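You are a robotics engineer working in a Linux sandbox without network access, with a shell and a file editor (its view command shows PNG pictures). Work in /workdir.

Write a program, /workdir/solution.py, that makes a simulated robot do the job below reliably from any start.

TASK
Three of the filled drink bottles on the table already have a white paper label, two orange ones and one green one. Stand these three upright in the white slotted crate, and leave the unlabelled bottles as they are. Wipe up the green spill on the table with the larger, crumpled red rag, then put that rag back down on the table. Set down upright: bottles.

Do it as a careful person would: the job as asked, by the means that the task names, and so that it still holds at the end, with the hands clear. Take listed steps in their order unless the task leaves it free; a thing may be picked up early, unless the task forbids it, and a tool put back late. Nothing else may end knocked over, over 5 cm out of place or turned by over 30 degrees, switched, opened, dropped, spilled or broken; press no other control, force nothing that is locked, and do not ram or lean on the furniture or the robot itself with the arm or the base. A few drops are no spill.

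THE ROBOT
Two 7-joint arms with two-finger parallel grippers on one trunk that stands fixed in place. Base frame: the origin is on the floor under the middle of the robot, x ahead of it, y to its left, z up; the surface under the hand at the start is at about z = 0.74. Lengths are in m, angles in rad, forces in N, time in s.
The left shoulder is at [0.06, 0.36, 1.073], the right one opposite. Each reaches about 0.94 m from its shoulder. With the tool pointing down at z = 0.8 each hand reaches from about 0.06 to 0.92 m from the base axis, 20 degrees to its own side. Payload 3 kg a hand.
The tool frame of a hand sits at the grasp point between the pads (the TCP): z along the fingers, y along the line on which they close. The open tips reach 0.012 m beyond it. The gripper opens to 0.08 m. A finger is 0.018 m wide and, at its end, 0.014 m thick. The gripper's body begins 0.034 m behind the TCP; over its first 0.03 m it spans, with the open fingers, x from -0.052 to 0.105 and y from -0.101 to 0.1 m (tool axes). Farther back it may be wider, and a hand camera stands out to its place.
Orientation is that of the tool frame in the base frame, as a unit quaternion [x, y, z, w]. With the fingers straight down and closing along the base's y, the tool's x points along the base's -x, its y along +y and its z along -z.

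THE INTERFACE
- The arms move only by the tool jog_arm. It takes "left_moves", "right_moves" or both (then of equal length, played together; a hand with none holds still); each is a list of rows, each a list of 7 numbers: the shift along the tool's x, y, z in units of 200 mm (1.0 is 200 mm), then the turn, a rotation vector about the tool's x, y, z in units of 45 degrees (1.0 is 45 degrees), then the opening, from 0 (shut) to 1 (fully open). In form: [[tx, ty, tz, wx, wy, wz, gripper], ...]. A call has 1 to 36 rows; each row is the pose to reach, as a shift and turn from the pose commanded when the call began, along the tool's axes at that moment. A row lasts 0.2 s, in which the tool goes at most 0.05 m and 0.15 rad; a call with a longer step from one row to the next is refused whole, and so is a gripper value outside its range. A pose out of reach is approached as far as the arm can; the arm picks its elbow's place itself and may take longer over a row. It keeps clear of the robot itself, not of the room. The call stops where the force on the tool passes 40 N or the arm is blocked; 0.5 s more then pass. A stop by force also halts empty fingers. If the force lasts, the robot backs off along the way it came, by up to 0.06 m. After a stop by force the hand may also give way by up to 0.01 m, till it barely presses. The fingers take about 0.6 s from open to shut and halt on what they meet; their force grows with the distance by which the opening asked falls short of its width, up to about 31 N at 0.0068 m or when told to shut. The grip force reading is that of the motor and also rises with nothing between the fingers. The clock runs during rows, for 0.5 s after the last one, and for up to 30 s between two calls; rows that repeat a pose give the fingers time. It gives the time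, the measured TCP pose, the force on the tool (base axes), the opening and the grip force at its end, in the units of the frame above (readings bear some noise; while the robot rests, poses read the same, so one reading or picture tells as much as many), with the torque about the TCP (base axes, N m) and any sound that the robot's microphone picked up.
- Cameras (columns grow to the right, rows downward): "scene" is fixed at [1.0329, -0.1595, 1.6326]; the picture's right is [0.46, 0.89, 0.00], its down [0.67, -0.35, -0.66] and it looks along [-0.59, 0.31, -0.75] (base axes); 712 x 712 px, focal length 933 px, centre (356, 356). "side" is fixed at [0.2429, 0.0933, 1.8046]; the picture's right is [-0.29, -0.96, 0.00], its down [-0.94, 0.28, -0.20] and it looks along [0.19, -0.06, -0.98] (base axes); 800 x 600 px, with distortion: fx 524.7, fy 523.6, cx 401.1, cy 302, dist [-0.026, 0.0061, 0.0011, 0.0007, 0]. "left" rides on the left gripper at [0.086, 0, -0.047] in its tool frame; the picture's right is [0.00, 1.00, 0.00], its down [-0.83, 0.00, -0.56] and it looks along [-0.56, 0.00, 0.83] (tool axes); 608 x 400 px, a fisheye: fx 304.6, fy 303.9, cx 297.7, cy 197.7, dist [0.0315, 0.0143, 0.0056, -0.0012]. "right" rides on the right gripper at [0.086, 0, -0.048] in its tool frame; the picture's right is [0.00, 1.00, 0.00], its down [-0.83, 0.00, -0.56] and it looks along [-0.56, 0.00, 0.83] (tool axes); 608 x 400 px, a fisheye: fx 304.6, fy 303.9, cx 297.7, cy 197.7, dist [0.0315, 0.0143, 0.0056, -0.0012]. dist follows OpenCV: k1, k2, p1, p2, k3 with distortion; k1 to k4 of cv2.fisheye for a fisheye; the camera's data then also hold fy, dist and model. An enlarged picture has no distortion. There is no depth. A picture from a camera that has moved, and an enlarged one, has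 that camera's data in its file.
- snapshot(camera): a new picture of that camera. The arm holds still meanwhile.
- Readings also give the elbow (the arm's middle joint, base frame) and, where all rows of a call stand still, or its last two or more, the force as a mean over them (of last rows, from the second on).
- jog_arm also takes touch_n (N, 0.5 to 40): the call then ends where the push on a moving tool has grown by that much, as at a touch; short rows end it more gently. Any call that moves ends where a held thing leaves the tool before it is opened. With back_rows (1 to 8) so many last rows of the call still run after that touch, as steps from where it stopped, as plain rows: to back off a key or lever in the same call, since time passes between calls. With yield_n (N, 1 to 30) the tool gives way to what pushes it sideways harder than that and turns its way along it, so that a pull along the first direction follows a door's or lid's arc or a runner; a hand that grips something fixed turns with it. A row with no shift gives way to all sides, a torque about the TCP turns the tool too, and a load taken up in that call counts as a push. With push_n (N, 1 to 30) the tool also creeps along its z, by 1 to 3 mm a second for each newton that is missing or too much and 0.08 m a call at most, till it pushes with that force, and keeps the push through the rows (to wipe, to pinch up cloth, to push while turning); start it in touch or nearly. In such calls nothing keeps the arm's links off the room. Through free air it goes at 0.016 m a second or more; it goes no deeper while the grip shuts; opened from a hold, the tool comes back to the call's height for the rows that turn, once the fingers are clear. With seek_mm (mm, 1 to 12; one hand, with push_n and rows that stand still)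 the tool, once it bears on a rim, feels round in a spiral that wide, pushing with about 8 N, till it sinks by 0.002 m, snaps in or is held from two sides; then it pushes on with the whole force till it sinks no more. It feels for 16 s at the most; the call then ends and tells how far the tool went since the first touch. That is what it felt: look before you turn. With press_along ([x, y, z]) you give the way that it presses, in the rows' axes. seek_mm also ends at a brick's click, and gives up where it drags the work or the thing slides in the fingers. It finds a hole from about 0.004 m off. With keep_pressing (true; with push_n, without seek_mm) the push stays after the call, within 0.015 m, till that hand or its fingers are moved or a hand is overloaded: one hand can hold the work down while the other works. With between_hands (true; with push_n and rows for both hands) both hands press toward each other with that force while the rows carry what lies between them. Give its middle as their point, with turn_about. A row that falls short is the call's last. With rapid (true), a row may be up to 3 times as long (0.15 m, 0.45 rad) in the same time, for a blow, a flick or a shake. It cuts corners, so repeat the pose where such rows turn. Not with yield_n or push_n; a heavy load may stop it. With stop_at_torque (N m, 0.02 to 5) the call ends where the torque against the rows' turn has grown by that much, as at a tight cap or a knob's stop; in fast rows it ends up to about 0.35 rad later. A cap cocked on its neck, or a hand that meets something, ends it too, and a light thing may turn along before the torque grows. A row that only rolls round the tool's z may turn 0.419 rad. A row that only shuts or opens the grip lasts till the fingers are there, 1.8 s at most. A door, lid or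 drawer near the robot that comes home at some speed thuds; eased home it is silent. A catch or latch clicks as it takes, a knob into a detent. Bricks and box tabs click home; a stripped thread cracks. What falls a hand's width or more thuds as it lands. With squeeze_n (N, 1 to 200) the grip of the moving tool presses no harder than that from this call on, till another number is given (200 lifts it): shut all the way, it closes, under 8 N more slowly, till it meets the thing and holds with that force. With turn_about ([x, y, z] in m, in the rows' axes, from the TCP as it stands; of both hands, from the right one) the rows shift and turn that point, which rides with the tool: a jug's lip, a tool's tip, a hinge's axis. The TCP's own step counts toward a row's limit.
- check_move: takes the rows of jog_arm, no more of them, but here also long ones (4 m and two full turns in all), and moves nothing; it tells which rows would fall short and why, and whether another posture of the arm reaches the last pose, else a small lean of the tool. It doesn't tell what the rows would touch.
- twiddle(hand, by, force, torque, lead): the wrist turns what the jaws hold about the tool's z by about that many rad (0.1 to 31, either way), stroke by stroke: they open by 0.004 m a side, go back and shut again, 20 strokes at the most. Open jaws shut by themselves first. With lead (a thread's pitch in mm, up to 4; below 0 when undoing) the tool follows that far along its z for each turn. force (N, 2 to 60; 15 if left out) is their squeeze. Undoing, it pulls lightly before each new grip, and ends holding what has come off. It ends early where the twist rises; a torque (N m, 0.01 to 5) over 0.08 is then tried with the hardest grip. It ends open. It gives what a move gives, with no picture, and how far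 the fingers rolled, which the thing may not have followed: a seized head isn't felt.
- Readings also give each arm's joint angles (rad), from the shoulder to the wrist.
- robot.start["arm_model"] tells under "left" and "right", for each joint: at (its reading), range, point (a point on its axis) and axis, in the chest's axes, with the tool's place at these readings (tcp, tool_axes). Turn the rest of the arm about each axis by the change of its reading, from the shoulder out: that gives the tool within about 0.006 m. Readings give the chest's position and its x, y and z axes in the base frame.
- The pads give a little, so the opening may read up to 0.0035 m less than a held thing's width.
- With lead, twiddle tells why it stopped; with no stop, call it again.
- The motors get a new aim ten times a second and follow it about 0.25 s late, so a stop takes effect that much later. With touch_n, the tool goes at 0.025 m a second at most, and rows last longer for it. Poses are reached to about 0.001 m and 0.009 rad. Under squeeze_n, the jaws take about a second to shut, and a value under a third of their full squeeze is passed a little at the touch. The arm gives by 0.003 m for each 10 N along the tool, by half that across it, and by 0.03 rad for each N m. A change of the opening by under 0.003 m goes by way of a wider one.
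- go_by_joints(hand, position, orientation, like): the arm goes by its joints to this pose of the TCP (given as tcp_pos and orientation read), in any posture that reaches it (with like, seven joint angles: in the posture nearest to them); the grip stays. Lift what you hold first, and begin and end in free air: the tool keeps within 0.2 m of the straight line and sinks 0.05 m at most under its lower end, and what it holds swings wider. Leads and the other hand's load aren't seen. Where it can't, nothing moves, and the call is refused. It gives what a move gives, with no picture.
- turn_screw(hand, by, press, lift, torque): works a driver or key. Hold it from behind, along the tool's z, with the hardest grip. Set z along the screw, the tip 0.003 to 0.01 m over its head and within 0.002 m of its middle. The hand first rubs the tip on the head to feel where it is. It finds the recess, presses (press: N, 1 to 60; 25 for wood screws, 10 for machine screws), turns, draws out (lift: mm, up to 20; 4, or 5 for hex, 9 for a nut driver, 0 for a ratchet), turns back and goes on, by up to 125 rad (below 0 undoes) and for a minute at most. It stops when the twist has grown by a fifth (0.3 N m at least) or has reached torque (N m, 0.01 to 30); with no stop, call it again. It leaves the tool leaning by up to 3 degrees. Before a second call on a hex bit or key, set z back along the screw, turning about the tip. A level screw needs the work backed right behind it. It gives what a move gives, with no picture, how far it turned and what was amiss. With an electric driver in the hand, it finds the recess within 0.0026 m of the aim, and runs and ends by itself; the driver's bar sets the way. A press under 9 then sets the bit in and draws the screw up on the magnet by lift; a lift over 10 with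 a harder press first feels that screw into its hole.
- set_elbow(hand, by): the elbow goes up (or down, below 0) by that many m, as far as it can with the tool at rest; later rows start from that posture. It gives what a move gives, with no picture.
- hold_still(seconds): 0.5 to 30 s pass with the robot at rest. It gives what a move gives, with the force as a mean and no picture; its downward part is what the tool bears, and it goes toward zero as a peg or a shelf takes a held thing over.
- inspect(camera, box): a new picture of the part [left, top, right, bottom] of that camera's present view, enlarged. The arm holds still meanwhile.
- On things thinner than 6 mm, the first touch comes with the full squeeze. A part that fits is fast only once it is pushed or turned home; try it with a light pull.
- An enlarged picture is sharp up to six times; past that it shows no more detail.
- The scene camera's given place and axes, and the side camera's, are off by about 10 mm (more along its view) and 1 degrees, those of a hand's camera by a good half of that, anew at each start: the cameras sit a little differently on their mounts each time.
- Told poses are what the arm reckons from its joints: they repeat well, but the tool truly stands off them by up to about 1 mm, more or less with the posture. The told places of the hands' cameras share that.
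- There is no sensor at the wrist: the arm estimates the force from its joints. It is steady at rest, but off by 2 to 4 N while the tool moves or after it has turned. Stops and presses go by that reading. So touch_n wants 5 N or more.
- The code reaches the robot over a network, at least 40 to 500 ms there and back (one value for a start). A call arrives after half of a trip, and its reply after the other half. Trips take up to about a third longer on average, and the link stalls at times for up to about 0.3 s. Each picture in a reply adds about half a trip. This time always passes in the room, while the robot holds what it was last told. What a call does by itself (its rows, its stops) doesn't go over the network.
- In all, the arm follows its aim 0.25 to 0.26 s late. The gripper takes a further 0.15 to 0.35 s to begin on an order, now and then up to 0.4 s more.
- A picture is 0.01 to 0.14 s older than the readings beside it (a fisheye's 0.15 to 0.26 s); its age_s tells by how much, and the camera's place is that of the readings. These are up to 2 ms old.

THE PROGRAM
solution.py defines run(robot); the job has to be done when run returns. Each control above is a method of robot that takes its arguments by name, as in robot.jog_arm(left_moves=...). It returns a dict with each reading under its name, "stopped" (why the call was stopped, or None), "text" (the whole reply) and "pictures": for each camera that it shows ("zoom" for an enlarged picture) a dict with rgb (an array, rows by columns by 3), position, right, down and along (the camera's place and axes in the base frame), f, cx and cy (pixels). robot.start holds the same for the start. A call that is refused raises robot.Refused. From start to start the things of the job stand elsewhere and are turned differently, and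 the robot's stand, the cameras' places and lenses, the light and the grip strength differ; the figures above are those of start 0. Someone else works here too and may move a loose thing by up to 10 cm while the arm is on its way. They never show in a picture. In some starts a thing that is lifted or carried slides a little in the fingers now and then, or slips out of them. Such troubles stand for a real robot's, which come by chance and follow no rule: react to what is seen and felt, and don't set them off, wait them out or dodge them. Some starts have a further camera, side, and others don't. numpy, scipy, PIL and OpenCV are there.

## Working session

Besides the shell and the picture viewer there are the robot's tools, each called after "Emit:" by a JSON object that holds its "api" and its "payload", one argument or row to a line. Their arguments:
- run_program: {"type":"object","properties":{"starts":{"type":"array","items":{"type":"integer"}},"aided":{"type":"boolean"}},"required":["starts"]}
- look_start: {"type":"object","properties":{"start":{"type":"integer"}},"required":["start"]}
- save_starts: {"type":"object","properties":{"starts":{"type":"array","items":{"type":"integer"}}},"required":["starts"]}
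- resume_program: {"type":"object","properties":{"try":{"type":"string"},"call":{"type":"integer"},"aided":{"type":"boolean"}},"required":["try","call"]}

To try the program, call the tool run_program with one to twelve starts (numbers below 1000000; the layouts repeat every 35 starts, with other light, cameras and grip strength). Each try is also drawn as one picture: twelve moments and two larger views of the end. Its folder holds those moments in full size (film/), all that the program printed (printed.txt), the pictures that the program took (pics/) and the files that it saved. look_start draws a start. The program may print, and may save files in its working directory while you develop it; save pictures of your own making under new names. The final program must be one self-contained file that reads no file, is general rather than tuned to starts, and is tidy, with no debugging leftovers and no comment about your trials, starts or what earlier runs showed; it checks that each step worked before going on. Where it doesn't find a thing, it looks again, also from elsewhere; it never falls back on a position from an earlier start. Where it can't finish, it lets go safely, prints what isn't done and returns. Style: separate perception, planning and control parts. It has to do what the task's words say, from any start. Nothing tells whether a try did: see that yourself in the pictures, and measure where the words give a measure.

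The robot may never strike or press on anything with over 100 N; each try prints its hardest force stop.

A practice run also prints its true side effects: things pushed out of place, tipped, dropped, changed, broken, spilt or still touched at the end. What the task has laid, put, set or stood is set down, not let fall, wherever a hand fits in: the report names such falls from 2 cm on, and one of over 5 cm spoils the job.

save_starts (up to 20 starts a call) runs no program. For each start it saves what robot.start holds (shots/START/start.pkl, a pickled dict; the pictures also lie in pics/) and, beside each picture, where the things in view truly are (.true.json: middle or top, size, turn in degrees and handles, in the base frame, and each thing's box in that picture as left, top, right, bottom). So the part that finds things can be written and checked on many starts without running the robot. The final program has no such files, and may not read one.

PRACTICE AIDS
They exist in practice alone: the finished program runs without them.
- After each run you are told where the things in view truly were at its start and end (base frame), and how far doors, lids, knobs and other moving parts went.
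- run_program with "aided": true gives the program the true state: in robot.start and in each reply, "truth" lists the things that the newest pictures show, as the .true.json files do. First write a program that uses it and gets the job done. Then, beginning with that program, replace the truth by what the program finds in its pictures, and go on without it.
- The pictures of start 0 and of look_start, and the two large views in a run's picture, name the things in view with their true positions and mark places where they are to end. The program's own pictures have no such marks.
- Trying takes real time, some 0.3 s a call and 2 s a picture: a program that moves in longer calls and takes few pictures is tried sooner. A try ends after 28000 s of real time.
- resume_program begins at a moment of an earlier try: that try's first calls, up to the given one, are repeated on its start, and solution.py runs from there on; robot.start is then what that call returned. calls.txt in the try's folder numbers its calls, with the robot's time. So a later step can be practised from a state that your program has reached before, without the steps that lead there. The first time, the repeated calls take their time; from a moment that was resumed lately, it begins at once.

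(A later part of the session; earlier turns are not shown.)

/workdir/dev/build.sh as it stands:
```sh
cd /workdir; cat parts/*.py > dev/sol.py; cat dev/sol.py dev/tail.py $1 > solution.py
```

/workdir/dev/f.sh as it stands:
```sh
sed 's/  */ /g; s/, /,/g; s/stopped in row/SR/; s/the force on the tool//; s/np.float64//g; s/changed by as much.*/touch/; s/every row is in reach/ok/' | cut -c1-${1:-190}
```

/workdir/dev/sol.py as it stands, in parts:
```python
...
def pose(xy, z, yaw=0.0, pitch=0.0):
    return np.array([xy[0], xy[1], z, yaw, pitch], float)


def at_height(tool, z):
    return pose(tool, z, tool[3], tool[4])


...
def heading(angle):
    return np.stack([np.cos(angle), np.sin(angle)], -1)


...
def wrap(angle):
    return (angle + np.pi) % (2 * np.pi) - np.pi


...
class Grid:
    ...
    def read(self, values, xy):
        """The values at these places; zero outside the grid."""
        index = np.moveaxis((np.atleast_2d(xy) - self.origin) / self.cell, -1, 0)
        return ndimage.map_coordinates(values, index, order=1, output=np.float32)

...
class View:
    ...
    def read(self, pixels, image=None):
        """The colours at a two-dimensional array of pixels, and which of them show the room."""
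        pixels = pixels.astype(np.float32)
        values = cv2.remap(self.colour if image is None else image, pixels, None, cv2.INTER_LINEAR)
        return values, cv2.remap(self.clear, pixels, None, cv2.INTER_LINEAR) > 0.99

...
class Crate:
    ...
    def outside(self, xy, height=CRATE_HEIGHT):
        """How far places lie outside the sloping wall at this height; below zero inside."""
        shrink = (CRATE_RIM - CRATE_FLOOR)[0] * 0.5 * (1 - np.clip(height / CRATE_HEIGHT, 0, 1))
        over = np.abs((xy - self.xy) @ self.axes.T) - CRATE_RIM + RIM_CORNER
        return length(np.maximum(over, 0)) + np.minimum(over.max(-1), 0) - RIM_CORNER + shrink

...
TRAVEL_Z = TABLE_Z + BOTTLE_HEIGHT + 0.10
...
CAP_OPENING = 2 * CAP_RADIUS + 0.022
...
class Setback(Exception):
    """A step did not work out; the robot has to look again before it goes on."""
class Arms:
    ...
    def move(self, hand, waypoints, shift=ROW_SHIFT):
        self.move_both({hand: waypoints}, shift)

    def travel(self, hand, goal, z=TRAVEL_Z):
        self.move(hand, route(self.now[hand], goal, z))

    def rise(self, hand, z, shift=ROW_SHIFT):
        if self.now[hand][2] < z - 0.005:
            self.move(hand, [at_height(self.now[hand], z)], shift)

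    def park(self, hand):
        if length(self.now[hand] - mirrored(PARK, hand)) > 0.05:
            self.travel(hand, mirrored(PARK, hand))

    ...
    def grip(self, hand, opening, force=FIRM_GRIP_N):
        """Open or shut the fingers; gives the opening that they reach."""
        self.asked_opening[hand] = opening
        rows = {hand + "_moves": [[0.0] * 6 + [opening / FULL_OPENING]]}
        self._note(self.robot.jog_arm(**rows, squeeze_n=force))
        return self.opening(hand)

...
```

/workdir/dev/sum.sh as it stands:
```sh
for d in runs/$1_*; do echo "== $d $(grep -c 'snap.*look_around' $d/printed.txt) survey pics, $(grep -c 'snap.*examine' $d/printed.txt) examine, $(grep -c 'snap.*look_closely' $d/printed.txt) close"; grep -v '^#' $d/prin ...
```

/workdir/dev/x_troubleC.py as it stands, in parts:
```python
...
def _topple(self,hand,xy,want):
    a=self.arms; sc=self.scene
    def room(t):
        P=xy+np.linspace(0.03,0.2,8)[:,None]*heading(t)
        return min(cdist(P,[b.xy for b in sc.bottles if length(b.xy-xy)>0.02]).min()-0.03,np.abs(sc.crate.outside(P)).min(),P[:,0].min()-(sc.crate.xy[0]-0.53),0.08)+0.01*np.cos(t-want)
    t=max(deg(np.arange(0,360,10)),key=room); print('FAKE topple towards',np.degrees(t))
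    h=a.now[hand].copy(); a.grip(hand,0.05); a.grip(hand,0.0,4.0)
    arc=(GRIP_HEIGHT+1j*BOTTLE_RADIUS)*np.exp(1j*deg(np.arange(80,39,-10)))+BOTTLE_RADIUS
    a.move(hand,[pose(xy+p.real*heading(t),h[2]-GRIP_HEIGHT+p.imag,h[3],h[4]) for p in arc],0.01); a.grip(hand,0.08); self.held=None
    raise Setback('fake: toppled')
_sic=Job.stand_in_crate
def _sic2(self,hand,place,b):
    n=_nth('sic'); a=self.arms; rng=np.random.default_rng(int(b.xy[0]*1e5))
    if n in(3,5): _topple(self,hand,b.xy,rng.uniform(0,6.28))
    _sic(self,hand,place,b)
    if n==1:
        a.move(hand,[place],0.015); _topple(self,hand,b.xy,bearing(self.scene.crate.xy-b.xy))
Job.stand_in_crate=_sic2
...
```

Emit:
{"api": "run_program", "payload": {
  "starts": [176,184,202]
}}

```text
start 176: the program ran to its end; ended at 212 s after 123 calls; force stops 1, the hardest at 44 N; side effects: none; picture: runs/014_start176/film.png
truly, at the start (base frame, m): labelled bottle middle [0.45, 0.128, 0.817], turned 147.0 degrees; white crate top [0.766, 0.171, 0.745], turned -90.0 degrees; labelled bottle middle [0.389, 0.229, 0.817], turned -4.0 degrees; labelled bottle middle [0.671, -0.07, 0.817], turned 122.0 degrees; large rag middle [0.528, -0.06, 0.751], its own corners [[0.488, 0.037, 0.74], [0.545, -0.155, 0.74], [0.597, -0.135, 0.74], [0.542, 0.039, 0.74]], 43% lying open; white work table top [0.637, -0.134, 0.74], turned -90.0 degrees; bottle cap middle [0.389, 0.229, 0.888], turned -4.0 degrees; bottle cap middle [0.45, 0.128, 0.888], turned 147.0 degrees; bottle cap middle [0.671, -0.07, 0.888], turned 122.0 degrees; paper label middle [0.576, -0.225, 0.75], its own corners [[0.555, -0.242, 0.756], [0.56, -0.203, 0.756], [0.598, -0.207, 0.746], [0.593, -0.247, 0.745]], 100%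 lying open; glue cap middle [0.511, -0.321, 0.753], turned -57.0 degrees; paper label middle [0.59, -0.202, 0.751], its own corners [[0.566, -0.191, 0.761], [0.602, -0.176, 0.752], [0.616, -0.213, 0.746], [0.578, -0.227, 0.749]], 100% lying open; paper label middle [0.592, -0.192, 0.751], its own corners [[0.607, -0.215, 0.745], [0.615, -0.176, 0.748], [0.578, -0.17, 0.762], [0.568, -0.207, 0.753]], 100% lying open; paper label middle [0.587, -0.256, 0.748], its own corners [[0.566, -0.238, 0.753], [0.57, -0.278, 0.753], [0.609, -0.274, 0.746], [0.604, -0.234, 0.743]], 100% lying open; paper label middle [0.595, -0.269, 0.748], its own corners [[0.571, -0.254, 0.751], [0.581, -0.293, 0.753], [0.619, -0.283, 0.746], [0.609, -0.244, 0.745]], 100% lying open; paper label middle [0.604, -0.243, 0.745], its own corners [[0.616, -0.269, 0.744], [0.579, -0.255, 0.75], [0.593, -0.218, 0.746], [0.63, -0.232, 0.743]], 100% lying open
truly, at the end (base frame, m): labelled bottle middle [0.627, 0.208, 0.822], turned 149.0 degrees; white crate top [0.766, 0.171, 0.745], turned -90.0 degrees; labelled bottle middle [0.768, 0.168, 0.822], turned -10.0 degrees; labelled bottle middle [0.664, 0.117, 0.822], turned 123.0 degrees; large rag middle [0.528, -0.06, 0.751], its own corners [[0.488, 0.037, 0.74], [0.545, -0.155, 0.74], [0.597, -0.135, 0.74], [0.542, 0.039, 0.74]], 43% lying open; white work table top [0.637, -0.134, 0.74], turned -90.0 degrees; bottle cap middle [0.627, 0.208, 0.893], turned 149.0 degrees; bottle cap middle [0.664, 0.117, 0.893], turned 123.0 degrees

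start 184: the program ran to its end; ended at 281 s after 151 calls; force stops 1, the hardest at 49 N; side effects: none; picture: runs/014_start184/film.png
truly, at the start (base frame, m): labelled bottle middle [0.363, -0.091, 0.817], turned -52.0 degrees; white crate top [0.866, 0.171, 0.745], turned -90.0 degrees; labelled bottle middle [0.35, 0.23, 0.817], turned -81.0 degrees; labelled bottle middle [0.776, -0.063, 0.817], turned 107.0 degrees; large rag middle [0.628, -0.06, 0.751], its own corners [[0.588, 0.037, 0.74], [0.645, -0.155, 0.74], [0.697, -0.135, 0.74], [0.642, 0.039, 0.74]], 43% lying open; white work table top [0.737, -0.134, 0.74], turned -90.0 degrees; bottle cap middle [0.35, 0.23, 0.888], turned -81.0 degrees; bottle cap middle [0.363, -0.091, 0.888], turned -52.0 degrees; glue cap middle [0.611, -0.321, 0.753], turned -57.0 degrees; paper label middle [0.676, -0.225, 0.75], its own corners [[0.655, -0.242, 0.756], [0.66, -0.203, 0.756], [0.698, -0.207, 0.746], [0.693, -0.247, 0.745]], 100% lying open; paper label middle [0.69, -0.202, 0.751], its own corners [[0.666, -0.191, 0.761], [0.702, -0.176, 0.752], [0.716, -0.213, 0.746], [0.678, -0.227, 0.749]], 100% lying open; paper label middle [0.687, -0.256, 0.748], its own corners [[0.666, -0.238, 0.753], [0.67, -0.278, 0.753], [0.709, -0.274, 0.746], [0.704, -0.234, 0.743]], 100% lying open; paper label middle [0.692, -0.192, 0.751], its own corners [[0.707, -0.215, 0.745], [0.715, -0.176, 0.748], [0.678, -0.17, 0.762], [0.668, -0.207, 0.753]], 100% lying open; paper label middle [0.695, -0.269, 0.748], its own corners [[0.671, -0.254, 0.751], [0.681, -0.293, 0.753], [0.719, -0.283, 0.746], [0.709, -0.244, 0.745]], 100% lying open; paper label middle [0.704, -0.243, 0.745], its own corners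 [[0.716, -0.269, 0.744], [0.679, -0.255, 0.75], [0.693, -0.218, 0.746], [0.73, -0.232, 0.743]], 100% lying open; paper label middle [0.703, -0.282, 0.749], its own corners [[0.715, -0.257, 0.746], [0.678, -0.269, 0.752], [0.692, -0.306, 0.757], [0.728, -0.295, 0.746]], 100% lying open
truly, at the end (base frame, m): labelled bottle middle [0.728, 0.208, 0.822], turned -53.0 degrees; white crate top [0.866, 0.171, 0.745], turned -90.0 degrees; labelled bottle middle [0.822, 0.247, 0.822], turned 119.0 degrees; labelled bottle middle [0.768, 0.118, 0.822], turned 147.0 degrees; large rag middle [0.628, -0.06, 0.751], its own corners [[0.588, 0.037, 0.74], [0.645, -0.155, 0.74], [0.697, -0.135, 0.74], [0.642, 0.039, 0.74]], 43% lying open; white work table top [0.737, -0.134, 0.74], turned -90.0 degrees

start 202: the program ran to its end; ended at 265 s after 151 calls; force stops 0; side effects: none; picture: runs/014_start202/film.png
truly, at the start (base frame, m): labelled bottle middle [0.39, 0.126, 0.817], turned -137.0 degrees; white crate top [0.866, 0.122, 0.745], turned -90.0 degrees; labelled bottle middle [0.508, 0.001, 0.817], turned 60.0 degrees; labelled bottle middle [0.78, -0.12, 0.817], turned 152.0 degrees; large rag middle [0.628, -0.11, 0.751], its own corners [[0.588, -0.013, 0.74], [0.645, -0.205, 0.74], [0.697, -0.185, 0.74], [0.642, -0.011, 0.74]], 43% lying open; white work table top [0.738, -0.183, 0.74], turned -90.0 degrees; bottle cap middle [0.508, 0.001, 0.888], turned 60.0 degrees; bottle cap middle [0.39, 0.126, 0.888], turned -137.0 degrees; glue cap middle [0.611, -0.371, 0.753], turned -56.0 degrees; paper label middle [0.676, -0.275, 0.75], its own corners [[0.655, -0.292, 0.756], [0.66, -0.252, 0.756], [0.698, -0.257, 0.746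], [0.693, -0.297, 0.745]], 100% lying open; paper label middle [0.687, -0.306, 0.748], its own corners [[0.666, -0.288, 0.753], [0.67, -0.328, 0.753], [0.709, -0.323, 0.746], [0.704, -0.284, 0.743]], 100% lying open; paper label middle [0.695, -0.318, 0.748], its own corners [[0.671, -0.304, 0.751], [0.681, -0.342, 0.753], [0.719, -0.333, 0.746], [0.709, -0.294, 0.745]], 100% lying open; paper label middle [0.69, -0.251, 0.751], its own corners [[0.666, -0.241, 0.761], [0.702, -0.226, 0.752], [0.716, -0.262, 0.746], [0.678, -0.277, 0.749]], 100% lying open; paper label middle [0.703, -0.332, 0.749], its own corners [[0.715, -0.307, 0.746], [0.678, -0.319, 0.752], [0.692, -0.356, 0.757], [0.728, -0.344, 0.746]], 100% lying open; paper label middle [0.692, -0.241, 0.751], its own corners [[0.707, -0.265, 0.745], [0.715, -0.226, 0.748], [0.678, -0.219, 0.762], [0.668, -0.257, 0.753]], 100% lying open; paper label middle [0.706, -0.337, 0.748], its own corners [[0.733, -0.343, 0.744], [0.712, -0.31, 0.743], [0.679, -0.331, 0.751], [0.701, -0.365, 0.753]], 100% lying open
truly, at the end (base frame, m): labelled bottle middle [0.823, 0.162, 0.822], turned 62.0 degrees; white crate top [0.866, 0.122, 0.745], turned -90.0 degrees; labelled bottle middle [0.729, 0.203, 0.822], turned 55.0 degrees; labelled bottle middle [0.771, 0.074, 0.822], turned 166.0 degrees; large rag middle [0.628, -0.11, 0.751], its own corners [[0.588, -0.013, 0.74], [0.645, -0.205, 0.74], [0.697, -0.185, 0.74], [0.642, -0.011, 0.74]], 43% lying open; white work table top [0.738, -0.183, 0.74], turned -90.0 degrees
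```

```bash
cd /workdir && sh dev/sum.sh 014 | sh dev/f.sh 170; grep -A14 RAISE runs/014_start184/printed.txt | grep -v snap | sh dev/f.sh 170 | head -48
```

```text
== runs/014_start176 30 survey pics,1 examine,0 close
 1 FAKE topple towards 29.999999999999996
 1 Looking again: a hand did not get where it was sent.
 1 While letting go: a hand did not get where it was sent.
 1 FAKE topple towards 290.0
 1 Looking again: a move was cut short (SR 13 (left hand):  passed its limit at 44 N (the readings are from after the stop); the commanded p
 1 Not done: wipe up the spill; put the rag back on the table.
== runs/014_start184 36 survey pics,2 examine,0 close
 1 FAKE topple towards 29.999999999999996
 1 Looking again: a hand did not get where it was sent.
 1 While letting go: a hand did not get where it was sent.
 1 Looking again: an arm could not follow its path.
 1 FAKE topple towards 340.0
 1 Looking again: a move was cut short (SR 1 (left hand):  passed its limit at 49 N (the readings are from after the stop); the commanded po
 1 RAISE FallenBottle(xy=array([0.53458286,0.18634778]),yaw=(6.073745796940266),floor=(0.74))
 1 Not done: wipe up the spill; put the rag back on the table.
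== runs/014_start202 36 survey pics,3 examine,0 close
 1 FAKE topple towards 29.999999999999996
 1 Looking again: a hand did not get where it was sent.
 1 While letting go: a hand did not get where it was sent.
 1 FAKE topple towards 29.999999999999996
 1 Looking again: a move was cut short (SR 1 (left hand): the held thing left the tool; the commanded pose is now the measured one).
 1 RAISE FallenBottle(xy=array([0.53187881,0.19261786]),yaw=(0.24434609527920614),floor=(0.74))
 1 Not done: wipe up the spill; put the rag back on the table.
RAISE FallenBottle(xy=array([0.53458286,0.18634778]),yaw=(6.073745796940266),floor=(0.74))
# 106 t 190.8 right 10 [0.4219,-0.4201,1.1507] y-0 p0 F [-2.4,2.7,2.1] op 0.08 0.0 
# 107 check ok
# 108 t 194.2 left 8 [0.5357,0.1852,0.9651] y-12 p-0 F [1.9,-1.5,-2.7] op 0.0549 0.1 
# 109 t 199.3 left 22 {'touch_n': 6.0} [0.5349,0.1857,0.8574] y-12 p-0 F [1.0,1.9,1.4] op 0.0549 0.1 
# 110 t 203.8 left 19 {'touch_n': 6.0} [0.5346,0.186,0.7641] y-12 p-0 F [-2.1,-0.2,-0.8] op 0.0549 0.1 
# 111 t 207.4 left 1 {'squeeze_n': 5.0} [0.5347,0.1861,0.7643] y-12 p-0 F [-2.2,0.6,-1.1] op 0.0329 5.5 
# 112 t 212.5 left 22 [0.4128,0.2122,0.8861] y-12 p0 F [-1.3,-1.0,3.9] op 0.0322 4.6 
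# 113 t 214.2 left 5 [0.3692,0.2217,0.882] y-12 p0 F [-1.1,-1.4,2.6] op 0.0322 4.4 
# 114 t 215.9 left 1 {'squeeze_n': 200.0} [0.3691,0.2215,0.882] y-12 p0 F [-0.4,0.1,-2.8] op 0.0552 0.0 
# 115 t 218.4 left 5 [0.3697,0.2217,0.9958] y-12 p0 F [-0.7,0.9,-2.1] op 0.0552 0.0 
# 116 t 219.7 left 1 {'squeeze_n': 200.0} [0.3707,0.2218,0.9956] y-12 p0 F [-1.2,0.4,-1.9] op 0.08 0.0 
# 117 t 222.5 left 7 [0.3799,0.2207,1.2194] y-0 p22 F [-0.6,0.8,1.2] op 0.08 0.1 
# 117 t 222.5 right 7 [0.3789,-0.22,1.2194] y-0 p22 F [-2.1,0.8,1.3] op 0.08 0.0 
```

```bash
cd /workdir && grep -m1 -A22 FAKE runs/014_start184/printed.txt | grep -v snap | sh dev/f.sh 170; grep -m1 -A16 FAKE runs/014_start202/printed.txt | grep -v snap | sh dev/f.sh 170
```

```text
FAKE topple towards 29.999999999999996
# 36 t 66.9 right 1 {'squeeze_n': 200.0} [0.7291,0.093,0.8873] y-160 p20 F [0.0,-0.3,-1.3] op 0.0496 0.1 
# 37 t 70.8 right 1 {'squeeze_n': 4.0} [0.729,0.0931,0.8873] y-160 p20 F [0.1,0.7,-1.5] op 0.0319 5.5 
# 38 t 73.3 right 15 [0.784,0.1241,0.8862] y-161 p20 F [-0.8,-1.2,3.7] op 0.0319 5.9 
# 39 t 74.2 right 7 [0.784,0.1241,0.8862] y-161 p20 F [-0.8,-1.1,3.9] op 0.0319 4.8 
# 40 t 75.1 right 7 [0.7842,0.1238,0.886] y-161 p20 F [-0.6,-1.0,4.7] op 0.0319 5.8 
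Looking again: a hand did not get where it was sent.
# 41 t 76.8 right 1 {'squeeze_n': 200.0} [0.784,0.124,0.886] y-161 p20 F [-0.6,-0.7,-0.9] op 0.057 0.1 
# 42 t 78.8 right 6 [0.7826,0.1213,0.9745] y-161 p20 F [2.0,1.0,-1.9] op 0.057 0.0 
# 43 t 79.7 right 2 [0.7815,0.1216,0.9805] y-161 p20 F [-0.1,-1.0,-2.2] op 0.057 0.1 
# 44 t 80.8 right 1 [0.7814,0.1215,0.9893] y-161 p21 F [-0.5,0.2,-1.4] op 0.057 0.2 
While letting go: a hand did not get where it was sent.
# 45 t 82.1 right 1 {'squeeze_n': 200.0} [0.7814,0.1215,0.9893] y-161 p21 F [-0.7,-0.6,-1.5] op 0.08 0.1 
# 46 t 85.4 right 22 [0.7453,-0.0031,1.0879] y117 p15 F [-0.7,1.2,-0.3] op 0.08 0.1 
Looking again: an arm could not follow its path.
# 47 t 89.3 right 14 [0.3998,-0.3809,1.199] y25 p20 F [-2.2,0.8,0.5] op 0.08 0.1 
# 48 t 91.0 left 5 [0.4008,0.3803,1.1999] y-25 p20 F [0.1,-1.3,0.6] op 0.08 0.1 
# 48 t 91.0 right 5 [0.4009,-0.3797,1.1999] y25 p20 F [-1.9,0.2,0.9] op 0.08 0.0 
# 51 t 94.4 left 7 [0.5195,0.1502,1.2998] y0 p25 F [-2.0,0.5,-0.5] op 0.08 0.0 
# 51 t 94.4 right 7 [0.5213,-0.1512,1.3006] y-0 p25 F [-1.7,1.5,2.1] op 0.08 0.0 
FAKE topple towards 29.999999999999996
# 34 t 65.3 right 1 {'squeeze_n': 200.0} [0.7274,0.0497,0.8873] y17 p-12 F [0.4,-0.6,1.0] op 0.0497 0.0 
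# 35 t 68.9 right 1 {'squeeze_n': 4.0} [0.7275,0.0496,0.8873] y17 p-12 F [1.1,0.2,1.0] op 0.0324 4.1 
# 36 t 71.3 right 15 [0.7837,0.0817,0.8877] y17 p-12 F [0.7,-0.6,6.3] op 0.0324 4.3 
# 37 t 72.3 right 7 [0.7838,0.0815,0.8873] y17 p-12 F [1.4,-0.6,6.9] op 0.0324 4.2 
# 38 t 73.2 right 7 [0.7845,0.0815,0.8869] y17 p-13 F [0.8,-1.4,5.1] op 0.0324 4.4 
Looking again: a hand did not get where it was sent.
# 39 t 74.8 right 1 {'squeeze_n': 200.0} [0.7844,0.0817,0.8872] y17 p-12 F [1.8,-1.4,0.3] op 0.0572 0.1 
# 40 t 76.2 right 6 [0.7816,0.0806,0.9458] y17 p-12 F [1.1,0.2,-1.5] op 0.0572 0.0 
# 41 t 77.3 right 3 [0.7803,0.0801,0.9626] y17 p-12 F [0.3,0.5,0.2] op 0.0572 0.1 
# 42 t 78.1 right 2 [0.7804,0.0797,0.9702] y17 p-13 F [1.6,0.2,-0.7] op 0.0572 0.0 
While letting go: a hand did not get where it was sent.
# 43 t 79.3 right 1 {'squeeze_n': 200.0} [0.7806,0.0795,0.9708] y17 p-13 F [1.8,-1.1,0.7] op 0.0799 0.1 
# 44 t 82.4 right 10 [0.7001,-0.1806,1.2201] y0 p7 F [0.6,-0.7,1.2] op 0.0799 0.0 
# 45 t 85.9 left 10 [0.6992,0.1816,1.2218] y0 p7 F [0.1,0.8,0.4] op 0.0799 0.0 
# 45 t 85.9 right 10 [0.7001,-0.1795,1.2203] y-0 p7 F [1.0,-2.2,-0.8] op 0.0799 0.1 
```

```bash
cd /workdir && python3 - <<'EOF'
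s=open('dev/x_troubleC.py').read()
i=s.index("    h=a.now[hand].copy()"); j=s.index("    raise Setback('fake: toppled')")
s=s[:i]+'''    a.grip(hand,CAP_OPENING); self.held=None; a.rise(hand,TRAVEL_Z); a.park('right'); hand='left'; a.grip(hand,0.001)
    yaw=wrap(2*t)/2; p0=pose(xy-0.035*heading(t),0.897,yaw); p1=pose(xy+0.035*heading(t),0.897,yaw)
    a.travel(hand,p0); a.move(hand,[p1,at_height(p1,TRAVEL_Z)],0.012)
'''+s[j:]
s=s.replace("a.move(hand,[place],0.015); ","").replace("np.abs(sc.crate.outside(P)).min()","np.abs(sc.crate.outside(P[2:])).min()")
open('dev/x_troubleC.py','w').write(s)
EOF
sh dev/build.sh dev/x_troubleC.py
```

```text
(no output)
```

Emit:
{"api": "run_program", "payload": {
  "starts": [176,184,202,207]
}}

```text
start 176: the program ran to its end; ended at 336 s after 177 calls; force stops 0; side effects: none; picture: runs/015_start176/film.png
truly, at the start (base frame, m): labelled bottle middle [0.45, 0.128, 0.817], turned 147.0 degrees; white crate top [0.766, 0.171, 0.745], turned -90.0 degrees; labelled bottle middle [0.389, 0.229, 0.817], turned -4.0 degrees; labelled bottle middle [0.671, -0.07, 0.817], turned 122.0 degrees; large rag middle [0.528, -0.06, 0.751], its own corners [[0.488, 0.037, 0.74], [0.545, -0.155, 0.74], [0.597, -0.135, 0.74], [0.542, 0.039, 0.74]], 43% lying open; white work table top [0.637, -0.134, 0.74], turned -90.0 degrees; bottle cap middle [0.389, 0.229, 0.888], turned -4.0 degrees; bottle cap middle [0.45, 0.128, 0.888], turned 147.0 degrees; bottle cap middle [0.671, -0.07, 0.888], turned 122.0 degrees; paper label middle [0.576, -0.225, 0.75], its own corners [[0.555, -0.242, 0.756], [0.56, -0.203, 0.756], [0.598, -0.207, 0.746], [0.593, -0.247, 0.745]], 100% lying open; glue cap middle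 [0.511, -0.321, 0.753], turned -57.0 degrees; paper label middle [0.59, -0.202, 0.751], its own corners [[0.566, -0.191, 0.761], [0.602, -0.176, 0.752], [0.616, -0.213, 0.746], [0.578, -0.227, 0.749]], 100% lying open; paper label middle [0.592, -0.192, 0.751], its own corners [[0.607, -0.215, 0.745], [0.615, -0.176, 0.748], [0.578, -0.17, 0.762], [0.568, -0.207, 0.753]], 100% lying open; paper label middle [0.587, -0.256, 0.748], its own corners [[0.566, -0.238, 0.753], [0.57, -0.278, 0.753], [0.609, -0.274, 0.746], [0.604, -0.234, 0.743]], 100% lying open; paper label middle [0.595, -0.269, 0.748], its own corners [[0.571, -0.254, 0.751], [0.581, -0.293, 0.753], [0.619, -0.283, 0.746], [0.609, -0.244, 0.745]], 100% lying open; paper label middle [0.604, -0.243, 0.745], its own corners [[0.616, -0.269, 0.744], [0.579, -0.255, 0.75], [0.593, -0.218, 0.746], [0.63, -0.232, 0.743]], 100% lying open
truly, at the end (base frame, m): labelled bottle middle [0.632, 0.208, 0.822], turned 149.0 degrees; white crate top [0.766, 0.171, 0.745], turned -90.0 degrees; labelled bottle middle [0.722, 0.091, 0.822], turned -54.0 degrees; labelled bottle middle [0.594, 0.067, 0.824], turned 136.0 degrees; large rag middle [0.528, -0.06, 0.751], its own corners [[0.488, 0.037, 0.74], [0.545, -0.155, 0.74], [0.597, -0.135, 0.74], [0.542, 0.039, 0.74]], 43% lying open; white work table top [0.637, -0.134, 0.74], turned -90.0 degrees; bottle cap middle [0.632, 0.208, 0.893], turned 149.0 degrees; bottle cap middle [0.608, 0.077, 0.893], turned 136.0 degrees

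start 184: the program ran to its end; ended at 291 s after 213 calls; force stops 0; side effects: labelled bottle tipped; picture: runs/015_start184/film.png
truly, at the start (base frame, m): labelled bottle middle [0.363, -0.091, 0.817], turned -52.0 degrees; white crate top [0.866, 0.171, 0.745], turned -90.0 degrees; labelled bottle middle [0.35, 0.23, 0.817], turned -81.0 degrees; labelled bottle middle [0.776, -0.063, 0.817], turned 107.0 degrees; large rag middle [0.628, -0.06, 0.751], its own corners [[0.588, 0.037, 0.74], [0.645, -0.155, 0.74], [0.697, -0.135, 0.74], [0.642, 0.039, 0.74]], 43% lying open; white work table top [0.737, -0.134, 0.74], turned -90.0 degrees; bottle cap middle [0.35, 0.23, 0.888], turned -81.0 degrees; bottle cap middle [0.363, -0.091, 0.888], turned -52.0 degrees; glue cap middle [0.611, -0.321, 0.753], turned -57.0 degrees; paper label middle [0.676, -0.225, 0.75], its own corners [[0.655, -0.242, 0.756], [0.66, -0.203, 0.756], [0.698, -0.207, 0.746], [0.693, -0.247, 0.745]], 100% lying open; paper label middle [0.69, -0.202, 0.751], its own corners [[0.666, -0.191, 0.761], [0.702, -0.176, 0.752], [0.716, -0.213, 0.746], [0.678, -0.227, 0.749]], 100% lying open; paper label middle [0.687, -0.256, 0.748], its own corners [[0.666, -0.238, 0.753], [0.67, -0.278, 0.753], [0.709, -0.274, 0.746], [0.704, -0.234, 0.743]], 100% lying open; paper label middle [0.692, -0.192, 0.751], its own corners [[0.707, -0.215, 0.745], [0.715, -0.176, 0.748], [0.678, -0.17, 0.762], [0.668, -0.207, 0.753]], 100% lying open; paper label middle [0.695, -0.269, 0.748], its own corners [[0.671, -0.254, 0.751], [0.681, -0.293, 0.753], [0.719, -0.283, 0.746], [0.709, -0.244, 0.745]], 100% lying open; paper label middle [0.704, -0.243, 0.745], its own corners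 [[0.716, -0.269, 0.744], [0.679, -0.255, 0.75], [0.693, -0.218, 0.746], [0.73, -0.232, 0.743]], 100% lying open; paper label middle [0.703, -0.282, 0.749], its own corners [[0.715, -0.257, 0.746], [0.678, -0.269, 0.752], [0.692, -0.306, 0.757], [0.728, -0.295, 0.746]], 100% lying open
truly, at the end (base frame, m): labelled bottle middle [0.363, -0.091, 0.817], turned -52.0 degrees; white crate top [0.866, 0.171, 0.745], turned -90.0 degrees; labelled bottle middle [0.35, 0.23, 0.817], turned -81.0 degrees; labelled bottle middle [0.827, 0.123, 0.769], turned 112.0 degrees; large rag middle [0.628, -0.06, 0.751], its own corners [[0.588, 0.037, 0.74], [0.645, -0.155, 0.74], [0.697, -0.135, 0.74], [0.642, 0.039, 0.74]], 43% lying open; white work table top [0.737, -0.134, 0.74], turned -90.0 degrees; bottle cap middle [0.923, -0.168, 0.888], turned -51.0 degrees; bottle cap middle [0.91, -0.269, 0.888], turned 159.0 degrees; bottle cap middle [0.927, -0.219, 0.888], turned -17.0 degrees; bottle cap middle [0.887, -0.316, 0.888], turned 98.0 degrees; bottle cap middle [0.929, -0.105, 0.888], turned 80.0 degrees; bottle cap middle [0.919, -0.051, 0.888], turned 25.0 degrees; bottle cap middle [0.899, -0.366, 0.888], turned -54.0 degrees; bottle cap middle [0.977, -0.173, 0.888], turned 35.0 degrees; bottle cap middle [0.978, -0.224, 0.888], turned -129.0 degrees; bottle cap middle [0.966, -0.285, 0.888], turned -129.0 degrees

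start 202: the program ran to its end; ended at 270 s after 211 calls; force stops 0; side effects: labelled bottle tipped; picture: runs/015_start202/film.png
truly, at the start (base frame, m): labelled bottle middle [0.39, 0.126, 0.817], turned -137.0 degrees; white crate top [0.866, 0.122, 0.745], turned -90.0 degrees; labelled bottle middle [0.508, 0.001, 0.817], turned 60.0 degrees; labelled bottle middle [0.78, -0.12, 0.817], turned 152.0 degrees; large rag middle [0.628, -0.11, 0.751], its own corners [[0.588, -0.013, 0.74], [0.645, -0.205, 0.74], [0.697, -0.185, 0.74], [0.642, -0.011, 0.74]], 43% lying open; white work table top [0.738, -0.183, 0.74], turned -90.0 degrees; bottle cap middle [0.508, 0.001, 0.888], turned 60.0 degrees; bottle cap middle [0.39, 0.126, 0.888], turned -137.0 degrees; glue cap middle [0.611, -0.371, 0.753], turned -56.0 degrees; paper label middle [0.676, -0.275, 0.75], its own corners [[0.655, -0.292, 0.756], [0.66, -0.252, 0.756], [0.698, -0.257, 0.746], [0.693, -0.297, 0.745]], 100% lying open; paper label middle [0.687, -0.306, 0.748], its own corners [[0.666, -0.288, 0.753], [0.67, -0.328, 0.753], [0.709, -0.323, 0.746], [0.704, -0.284, 0.743]], 100% lying open; paper label middle [0.695, -0.318, 0.748], its own corners [[0.671, -0.304, 0.751], [0.681, -0.342, 0.753], [0.719, -0.333, 0.746], [0.709, -0.294, 0.745]], 100% lying open; paper label middle [0.69, -0.251, 0.751], its own corners [[0.666, -0.241, 0.761], [0.702, -0.226, 0.752], [0.716, -0.262, 0.746], [0.678, -0.277, 0.749]], 100% lying open; paper label middle [0.703, -0.332, 0.749], its own corners [[0.715, -0.307, 0.746], [0.678, -0.319, 0.752], [0.692, -0.356, 0.757], [0.728, -0.344, 0.746]], 100% lying open; paper label middle [0.692, -0.241, 0.751], its own corners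 [[0.707, -0.265, 0.745], [0.715, -0.226, 0.748], [0.678, -0.219, 0.762], [0.668, -0.257, 0.753]], 100% lying open; paper label middle [0.706, -0.337, 0.748], its own corners [[0.733, -0.343, 0.744], [0.712, -0.31, 0.743], [0.679, -0.331, 0.751], [0.701, -0.365, 0.753]], 100% lying open
truly, at the end (base frame, m): labelled bottle middle [0.39, 0.126, 0.817], turned -137.0 degrees; white crate top [0.866, 0.122, 0.745], turned -90.0 degrees; labelled bottle middle [0.508, 0.001, 0.817], turned 60.0 degrees; labelled bottle middle [0.827, 0.079, 0.769], turned 110.0 degrees; large rag middle [0.628, -0.11, 0.751], its own corners [[0.588, -0.013, 0.74], [0.645, -0.205, 0.74], [0.697, -0.185, 0.74], [0.642, -0.011, 0.74]], 43% lying open; white work table top [0.738, -0.183, 0.74], turned -90.0 degrees; bottle cap middle [0.923, -0.218, 0.888], turned -51.0 degrees; bottle cap middle [0.929, -0.155, 0.888], turned 80.0 degrees; bottle cap middle [0.919, -0.1, 0.888], turned 25.0 degrees; bottle cap middle [0.927, -0.269, 0.888], turned -17.0 degrees; bottle cap middle [0.91, -0.319, 0.888], turned 159.0 degrees; bottle cap middle [0.508, 0.001, 0.888], turned 60.0 degrees; bottle cap middle [0.887, -0.366, 0.888], turned 98.0 degrees; bottle cap middle [0.977, -0.222, 0.888], turned 35.0 degrees; bottle cap middle [0.982, -0.153, 0.888], turned 51.0 degrees; bottle cap middle [0.972, -0.085, 0.888], turned -102.0 degrees

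start 207: the program ran to its end; ended at 938 s after 508 calls; force stops 0; side effects: labelled bottle tipped; bunched rag was laid on the spill, not wiped over it; picture: runs/015_start207/film.png
truly, at the start (base frame, m): labelled bottle middle [0.39, -0.087, 0.817], turned -32.0 degrees; white crate top [0.766, 0.171, 0.745], turned -90.0 degrees; labelled bottle middle [0.326, 0.191, 0.817], turned 37.0 degrees; labelled bottle middle [0.666, -0.077, 0.817], turned -99.0 degrees; large rag middle [0.528, -0.06, 0.751], its own corners [[0.488, 0.037, 0.74], [0.545, -0.155, 0.74], [0.597, -0.135, 0.74], [0.542, 0.039, 0.74]], 43% lying open; white work table top [0.637, -0.134, 0.74], turned -90.0 degrees; bottle cap middle [0.326, 0.191, 0.888], turned 37.0 degrees; bottle cap middle [0.666, -0.077, 0.888], turned -99.0 degrees; bottle cap middle [0.39, -0.087, 0.888], turned -32.0 degrees; bottle cap middle [0.787, -0.316, 0.888], turned 98.0 degrees; glue cap middle [0.511, -0.321, 0.753], turned -57.0 degrees; paper label middle [0.576, -0.225, 0.75], its own corners [[0.555, -0.242, 0.756], [0.56, -0.203, 0.756], [0.598, -0.207, 0.746], [0.593, -0.247, 0.745]], 100% lying open; paper label middle [0.587, -0.256, 0.748], its own corners [[0.566, -0.238, 0.753], [0.57, -0.278, 0.753], [0.609, -0.274, 0.746], [0.604, -0.234, 0.743]], 100% lying open; paper label middle [0.595, -0.269, 0.748], its own corners [[0.571, -0.254, 0.751], [0.581, -0.293, 0.753], [0.619, -0.283, 0.746], [0.609, -0.244, 0.745]], 100% lying open; paper label middle [0.603, -0.282, 0.749], its own corners [[0.615, -0.257, 0.746], [0.578, -0.269, 0.752], [0.592, -0.306, 0.757], [0.628, -0.295, 0.746]], 100% lying open; paper label middle [0.606, -0.287, 0.748], its own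 corners [[0.633, -0.294, 0.744], [0.612, -0.26, 0.743], [0.579, -0.281, 0.751], [0.601, -0.315, 0.753]], 100% lying open
truly, at the end (base frame, m): labelled bottle middle [0.353, -0.1, 0.817], turned -124.0 degrees; white crate top [0.766, 0.171, 0.745], turned -90.0 degrees; labelled bottle middle [0.326, 0.191, 0.817], turned 37.0 degrees; labelled bottle middle [0.665, 0.112, 0.769], turned -62.0 degrees; large rag middle [0.53, -0.061, 0.749], its own corners [[0.488, 0.038, 0.74], [0.546, -0.163, 0.74], [0.603, -0.131, 0.74], [0.543, 0.039, 0.741]], 49% lying open; white work table top [0.637, -0.134, 0.74], turned -90.0 degrees; bottle cap middle [0.353, -0.1, 0.888], turned -124.0 degrees; bottle cap middle [0.326, 0.191, 0.888], turned 37.0 degrees; paper label middle [0.572, -0.215, 0.75], its own corners [[0.549, -0.231, 0.756], [0.558, -0.192, 0.756], [0.596, -0.2, 0.746], [0.587, -0.239, 0.745]], 100% lying open; paper label middle [0.591, -0.185, 0.751], its own corners [[0.603, -0.209, 0.745], [0.615, -0.171, 0.748], [0.579, -0.162, 0.762], [0.566, -0.198, 0.753]], 100% lying open; paper label middle [0.588, -0.194, 0.751], its own corners [[0.565, -0.181, 0.761], [0.602, -0.169, 0.752], [0.612, -0.207, 0.746], [0.574, -0.218, 0.75]], 100% lying open; glue cap middle [0.511, -0.321, 0.753], turned -57.0 degrees; paper label middle [0.58, -0.247, 0.748], its own corners [[0.56, -0.227, 0.753], [0.561, -0.267, 0.753], [0.6, -0.267, 0.746], [0.599, -0.227, 0.743]], 100% lying open; paper label middle [0.612, -0.208, 0.745], its own corners [[0.62, -0.235, 0.744], [0.639, -0.199, 0.744], [0.604, -0.181, 0.749], [0.585, -0.216, 0.748]], 100% lying open; paper label middle [0.587, -0.26, 0.749], its own corners [[0.564, -0.243, 0.752], [0.57, -0.283, 0.753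], [0.609, -0.277, 0.746], [0.603, -0.238, 0.745]], 100% lying open; paper label middle [0.598, -0.237, 0.745], its own corners [[0.607, -0.264, 0.744], [0.572, -0.245, 0.75], [0.59, -0.21, 0.746], [0.625, -0.228, 0.743]], 100% lying open
truly, parts that move: twist knob turns from -360 (shut) to 720 (open) degrees: 0 at the start, 0 to 0 on the way, 0 at the end
```

```bash
cd /workdir && for s in 176 184 202 207; do echo == $s; grep -v '^#' runs/015_start$s/printed.txt | sh dev/f.sh 130 | sed -E 's/([0-9]\.[0-9]{2})[0-9]+/\1/g' | awk '!c[$0]++ || c[$0]<3' | head -22; done
```

```text
== 176
FAKE topple towards 29.99
Looking again: fake: toppled.
RAISE FallenBottle(xy=array([0.77 ,0.19]),yaw=(0.62),floor=(0.74))
RAISE FallenBottle(xy=array([0.74 ,0.17]),yaw=(0.62),floor=(0.74))
FAKE topple towards 250.00
Looking again: fake: toppled.
RAISE FallenBottle(xy=array([0.36,0.05]),yaw=(4.50),floor=(0.74))
Not done: wipe up the spill; put the rag back on the table.
 
== 184
FAKE topple towards 29.99
Looking again: fake: toppled.
RAISE FallenBottle(xy=array([0.90,0.15]),yaw=(0.41),floor=(0.74))
Looking again: found no way to stand a fallen bottle up.
RAISE FallenBottle(xy=array([0.90,0.15]),yaw=(0.45),floor=(0.74))
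Looking again: found no way to stand a fallen bottle up.
RAISE FallenBottle(xy=array([0.90,0.15 ]),yaw=(0.41),floor=(0.74))
RAISE FallenBottle(xy=array([0.90 ,0.15]),yaw=(0.41),floor=(0.74))
RAISE FallenBottle(xy=array([0.90,0.15]),yaw=(0.45),floor=(0.74))
RAISE FallenBottle(xy=array([0.90,0.15]),yaw=(0.41),floor=(0.74))
RAISE FallenBottle(xy=array([0.90,0.15 ]),yaw=(0.41),floor=(0.74))
RAISE FallenBottle(xy=array([0.90 ,0.15]),yaw=(0.45),floor=(0.74))
Not done: stand the labelled bottles in the crate; wipe up the spill; put the rag back on the table.
 
== 202
FAKE topple towards 29.99
Looking again: fake: toppled.
RAISE FallenBottle(xy=array([0.90,0.10]),yaw=(0.34),floor=(0.74))
Looking again: found no way to stand a fallen bottle up.
RAISE FallenBottle(xy=array([0.90,0.10]),yaw=(0.38),floor=(0.74))
Looking again: found no way to stand a fallen bottle up.
Looking again: found no way to take a bottle to the crate.
RAISE FallenBottle(xy=array([0.90,0.10]),yaw=(0.38),floor=(0.74))
Looking again: found no way to take a bottle to the crate.
RAISE FallenBottle(xy=array([0.90,0.10]),yaw=(0.34),floor=(0.74))
RAISE FallenBottle(xy=array([0.90 ,0.10]),yaw=(0.34),floor=(0.74))
Not done: stand the labelled bottles in the crate; wipe up the spill; put the rag back on the table.
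 
== 207
FAKE topple towards 29.99
Looking again: fake: toppled.
RAISE FallenBottle(xy=array([0.77,0.16]),yaw=(0.45),floor=(0.74))
Looking again: the bottle met something above the crate's floor.
FAKE topple towards 330.0
Looking again: fake: toppled.
RAISE FallenBottle(xy=array([ 0.55,-0.14]),yaw=(5.96),floor=(0.74))
Looking again: the bottle met something above the crate's floor.
FAKE topple towards 80.0
RAISE FallenBottle(xy=array([0.37,0.08]),yaw=(1.46),floor=(0.74))
Not done: stand the labelled bottles in the crate; wipe up the spill; put the rag back on the table.
 
```

```bash
cd /workdir && for s in 176 207; do grep -A11 RAISE runs/015_start$s/printed.txt | grep -v 'snap\|check' | grep -A4 -B1 "squeeze_n': 5" | sh dev/f.sh 150 | head -21; done; grep -A30 -m1 RAISE runs/015_start207/printed.txt | grep snap | awk '{printf "%s ",$4}'
```

```text
# 50 t 102.0 left 17 {'touch_n': 6.0} [0.7767,0.1985,0.77] y36 p-12 F [-0.6,0.2,1.7] op 0.0547 0.0 
# 51 t 104.9 left 1 {'squeeze_n': 5.0} [0.7769,0.198,0.7701] y36 p-12 F [-0.2,-1.2,0.1] op 0.0328 5.0 
# 52 t 110.1 left 22 [0.6753,0.1233,0.8879] y36 p-12 F [0.8,1.9,1.6] op 0.0324 3.8 
# 53 t 111.8 left 5 [0.6421,0.0997,0.891] y36 p-12 F [1.4,1.1,7.3] op 0.0324 4.2 
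# 54 t 113.5 left 1 {'squeeze_n': 200.0} [0.6418,0.0999,0.891] y36 p-12 F [0.4,0.2,1.2] op 0.0554 0.0 [('heard','thud')]
# 55 t 115.3 left 5 [0.6415,0.1005,0.9936] y36 p-12 F [0.7,0.3,1.0] op 0.0554 0.1 
--
# 70 t 144.3 left 17 {'touch_n': 6.0} [0.7473,0.1745,0.7704] y36 p-0 F [0.7,-0.6,2.2] op 0.0551 0.1 
# 71 t 147.4 left 1 {'squeeze_n': 5.0} [0.7474,0.1745,0.7703] y36 p-0 F [1.1,-0.7,1.1] op 0.0331 5.2 
# 72 t 152.4 left 22 [0.6459,0.1012,0.8896] y36 p0 F [1.0,0.6,3.1] op 0.0324 3.9 
# 73 t 154.1 left 5 [0.6116,0.0748,0.8897] y36 p-0 F [1.2,0.0,8.1] op 0.0324 3.8 
# 74 t 155.8 left 1 {'squeeze_n': 200.0} [0.6119,0.0751,0.8897] y36 p-0 F [0.2,-0.1,2.4] op 0.0554 0.1 
# 75 t 157.5 left 5 [0.6115,0.0756,0.9933] y36 p-0 F [-0.3,-1.1,-0.1] op 0.0554 0.1 
--
# 136 t 264.5 left 19 {'touch_n': 6.0} [0.3698,0.0568,0.7649] y-102 p0 F [0.4,-0.2,1.1] op 0.0547 0.0 
# 137 t 267.2 left 1 {'squeeze_n': 5.0} [0.3703,0.0573,0.765] y-102 p0 F [-0.5,-0.3,0.9] op 0.032 5.9 
# 138 t 272.3 left 22 [0.3968,0.1768,0.8868] y-102 p0 F [-1.0,-4.8,8.8] op 0.0324 6.2 
# 139 t 273.9 left 5 [0.4047,0.222,0.8826] y-102 p-0 F [1.1,-1.0,8.0] op 0.032 5.2 
# 140 t 275.6 left 1 {'squeeze_n': 200.0} [0.4043,0.2222,0.8826] y-102 p-0 F [0.4,-1.1,0.3] op 0.0547 0.1 
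# 141 t 277.3 left 5 [0.4042,0.2222,0.994] y-102 p-0 F [0.9,1.2,0.2] op 0.0547 0.1 
# 44 t 81.8 left 18 {'touch_n': 6.0} [0.7789,0.1687,0.7698] y26 p0 F [-1.6,-1.0,0.6] op 0.0549 0.0 
# 45 t 84.6 left 1 {'squeeze_n': 5.0} [0.7788,0.1689,0.7698] y26 p-0 F [-0.1,-0.9,0.2] op 0.0322 4.1 
# 46 t 89.6 left 22 [0.6657,0.1144,0.8892] y26 p0 F [-1.5,-1.7,-0.6] op 0.0322 4.6 
# 47 t 91.4 left 5 [0.6296,0.0947,0.8921] y26 p-1 F [2.7,-0.9,6.0] op 0.0325 5.1 
# 48 t 93.0 left 1 {'squeeze_n': 200.0} [0.6295,0.0943,0.892] y26 p-0 F [-2.7,-1.5,0.2] op 0.0554 0.1 
# 49 t 94.7 left 5 [0.6279,0.0946,0.9929] y26 p-0 F [-1.4,-0.6,-1.4] op 0.0554 0.0 
--
# 156 t 288.7 right 19 {'touch_n': 6.0} [0.5582,-0.1474,0.7638] y-18 p0 F [-2.9,-1.5,0.8] op 0.0549 0.0 
# 157 t 291.5 right 1 {'squeeze_n': 5.0} [0.5582,-0.1471,0.7642] y-18 p0 F [-2.0,-0.8,0.6] op 0.0325 4.2 
# 158 t 296.6 right 22 [0.4389,-0.1091,0.8863] y-18 p-0 F [1.5,-3.5,5.3] op 0.0325 4.0 
# 159 t 298.2 right 5 [0.3968,-0.0949,0.8816] y-18 p-0 F [-1.3,-1.2,2.2] op 0.0322 3.3 
# 160 t 300.2 right 1 {'squeeze_n': 200.0} [0.3964,-0.0944,0.8816] y-17 p-0 F [-1.4,-1.8,-1.2] op 0.0552 0.1 
# 161 t 301.9 right 5 [0.397,-0.0955,0.9964] y-18 p0 F [-0.9,-0.8,-3.1] op 0.0552 0.1 
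--
# 258 t 478.5 left 19 {'touch_n': 6.0} [0.3726,0.0825,0.7653] y-96 p-0 F [-1.8,-0.6,2.6] op 0.0549 0.1 
# 259 t 481.1 left 1 {'squeeze_n': 5.0} [0.3728,0.0825,0.7646] y-96 p-0 F [0.0,-1.7,-0.1] op 0.0328 6.6 
# 260 t 486.1 left 22 [0.3595,-0.0426,0.8864] y-96 p0 F [-1.5,1.6,8.0] op 0.0322 5.1 
# 261 t 487.8 left 5 [0.3548,-0.0834,0.8821] y-96 p0 F [-2.4,-1.4,6.2] op 0.0319 4.0 
# 262 t 489.4 left 1 {'squeeze_n': 200.0} [0.3545,-0.0839,0.882] y-96 p0 F [-1.1,-1.1,1.6] op 0.0549 0.1 
# 263 t 491.0 left 5 [0.3559,-0.0827,0.9957] y-96 p0 F [-1.0,-0.8,-0.5] op 0.0549 0.1 
15 16 17 18 19 20 
```

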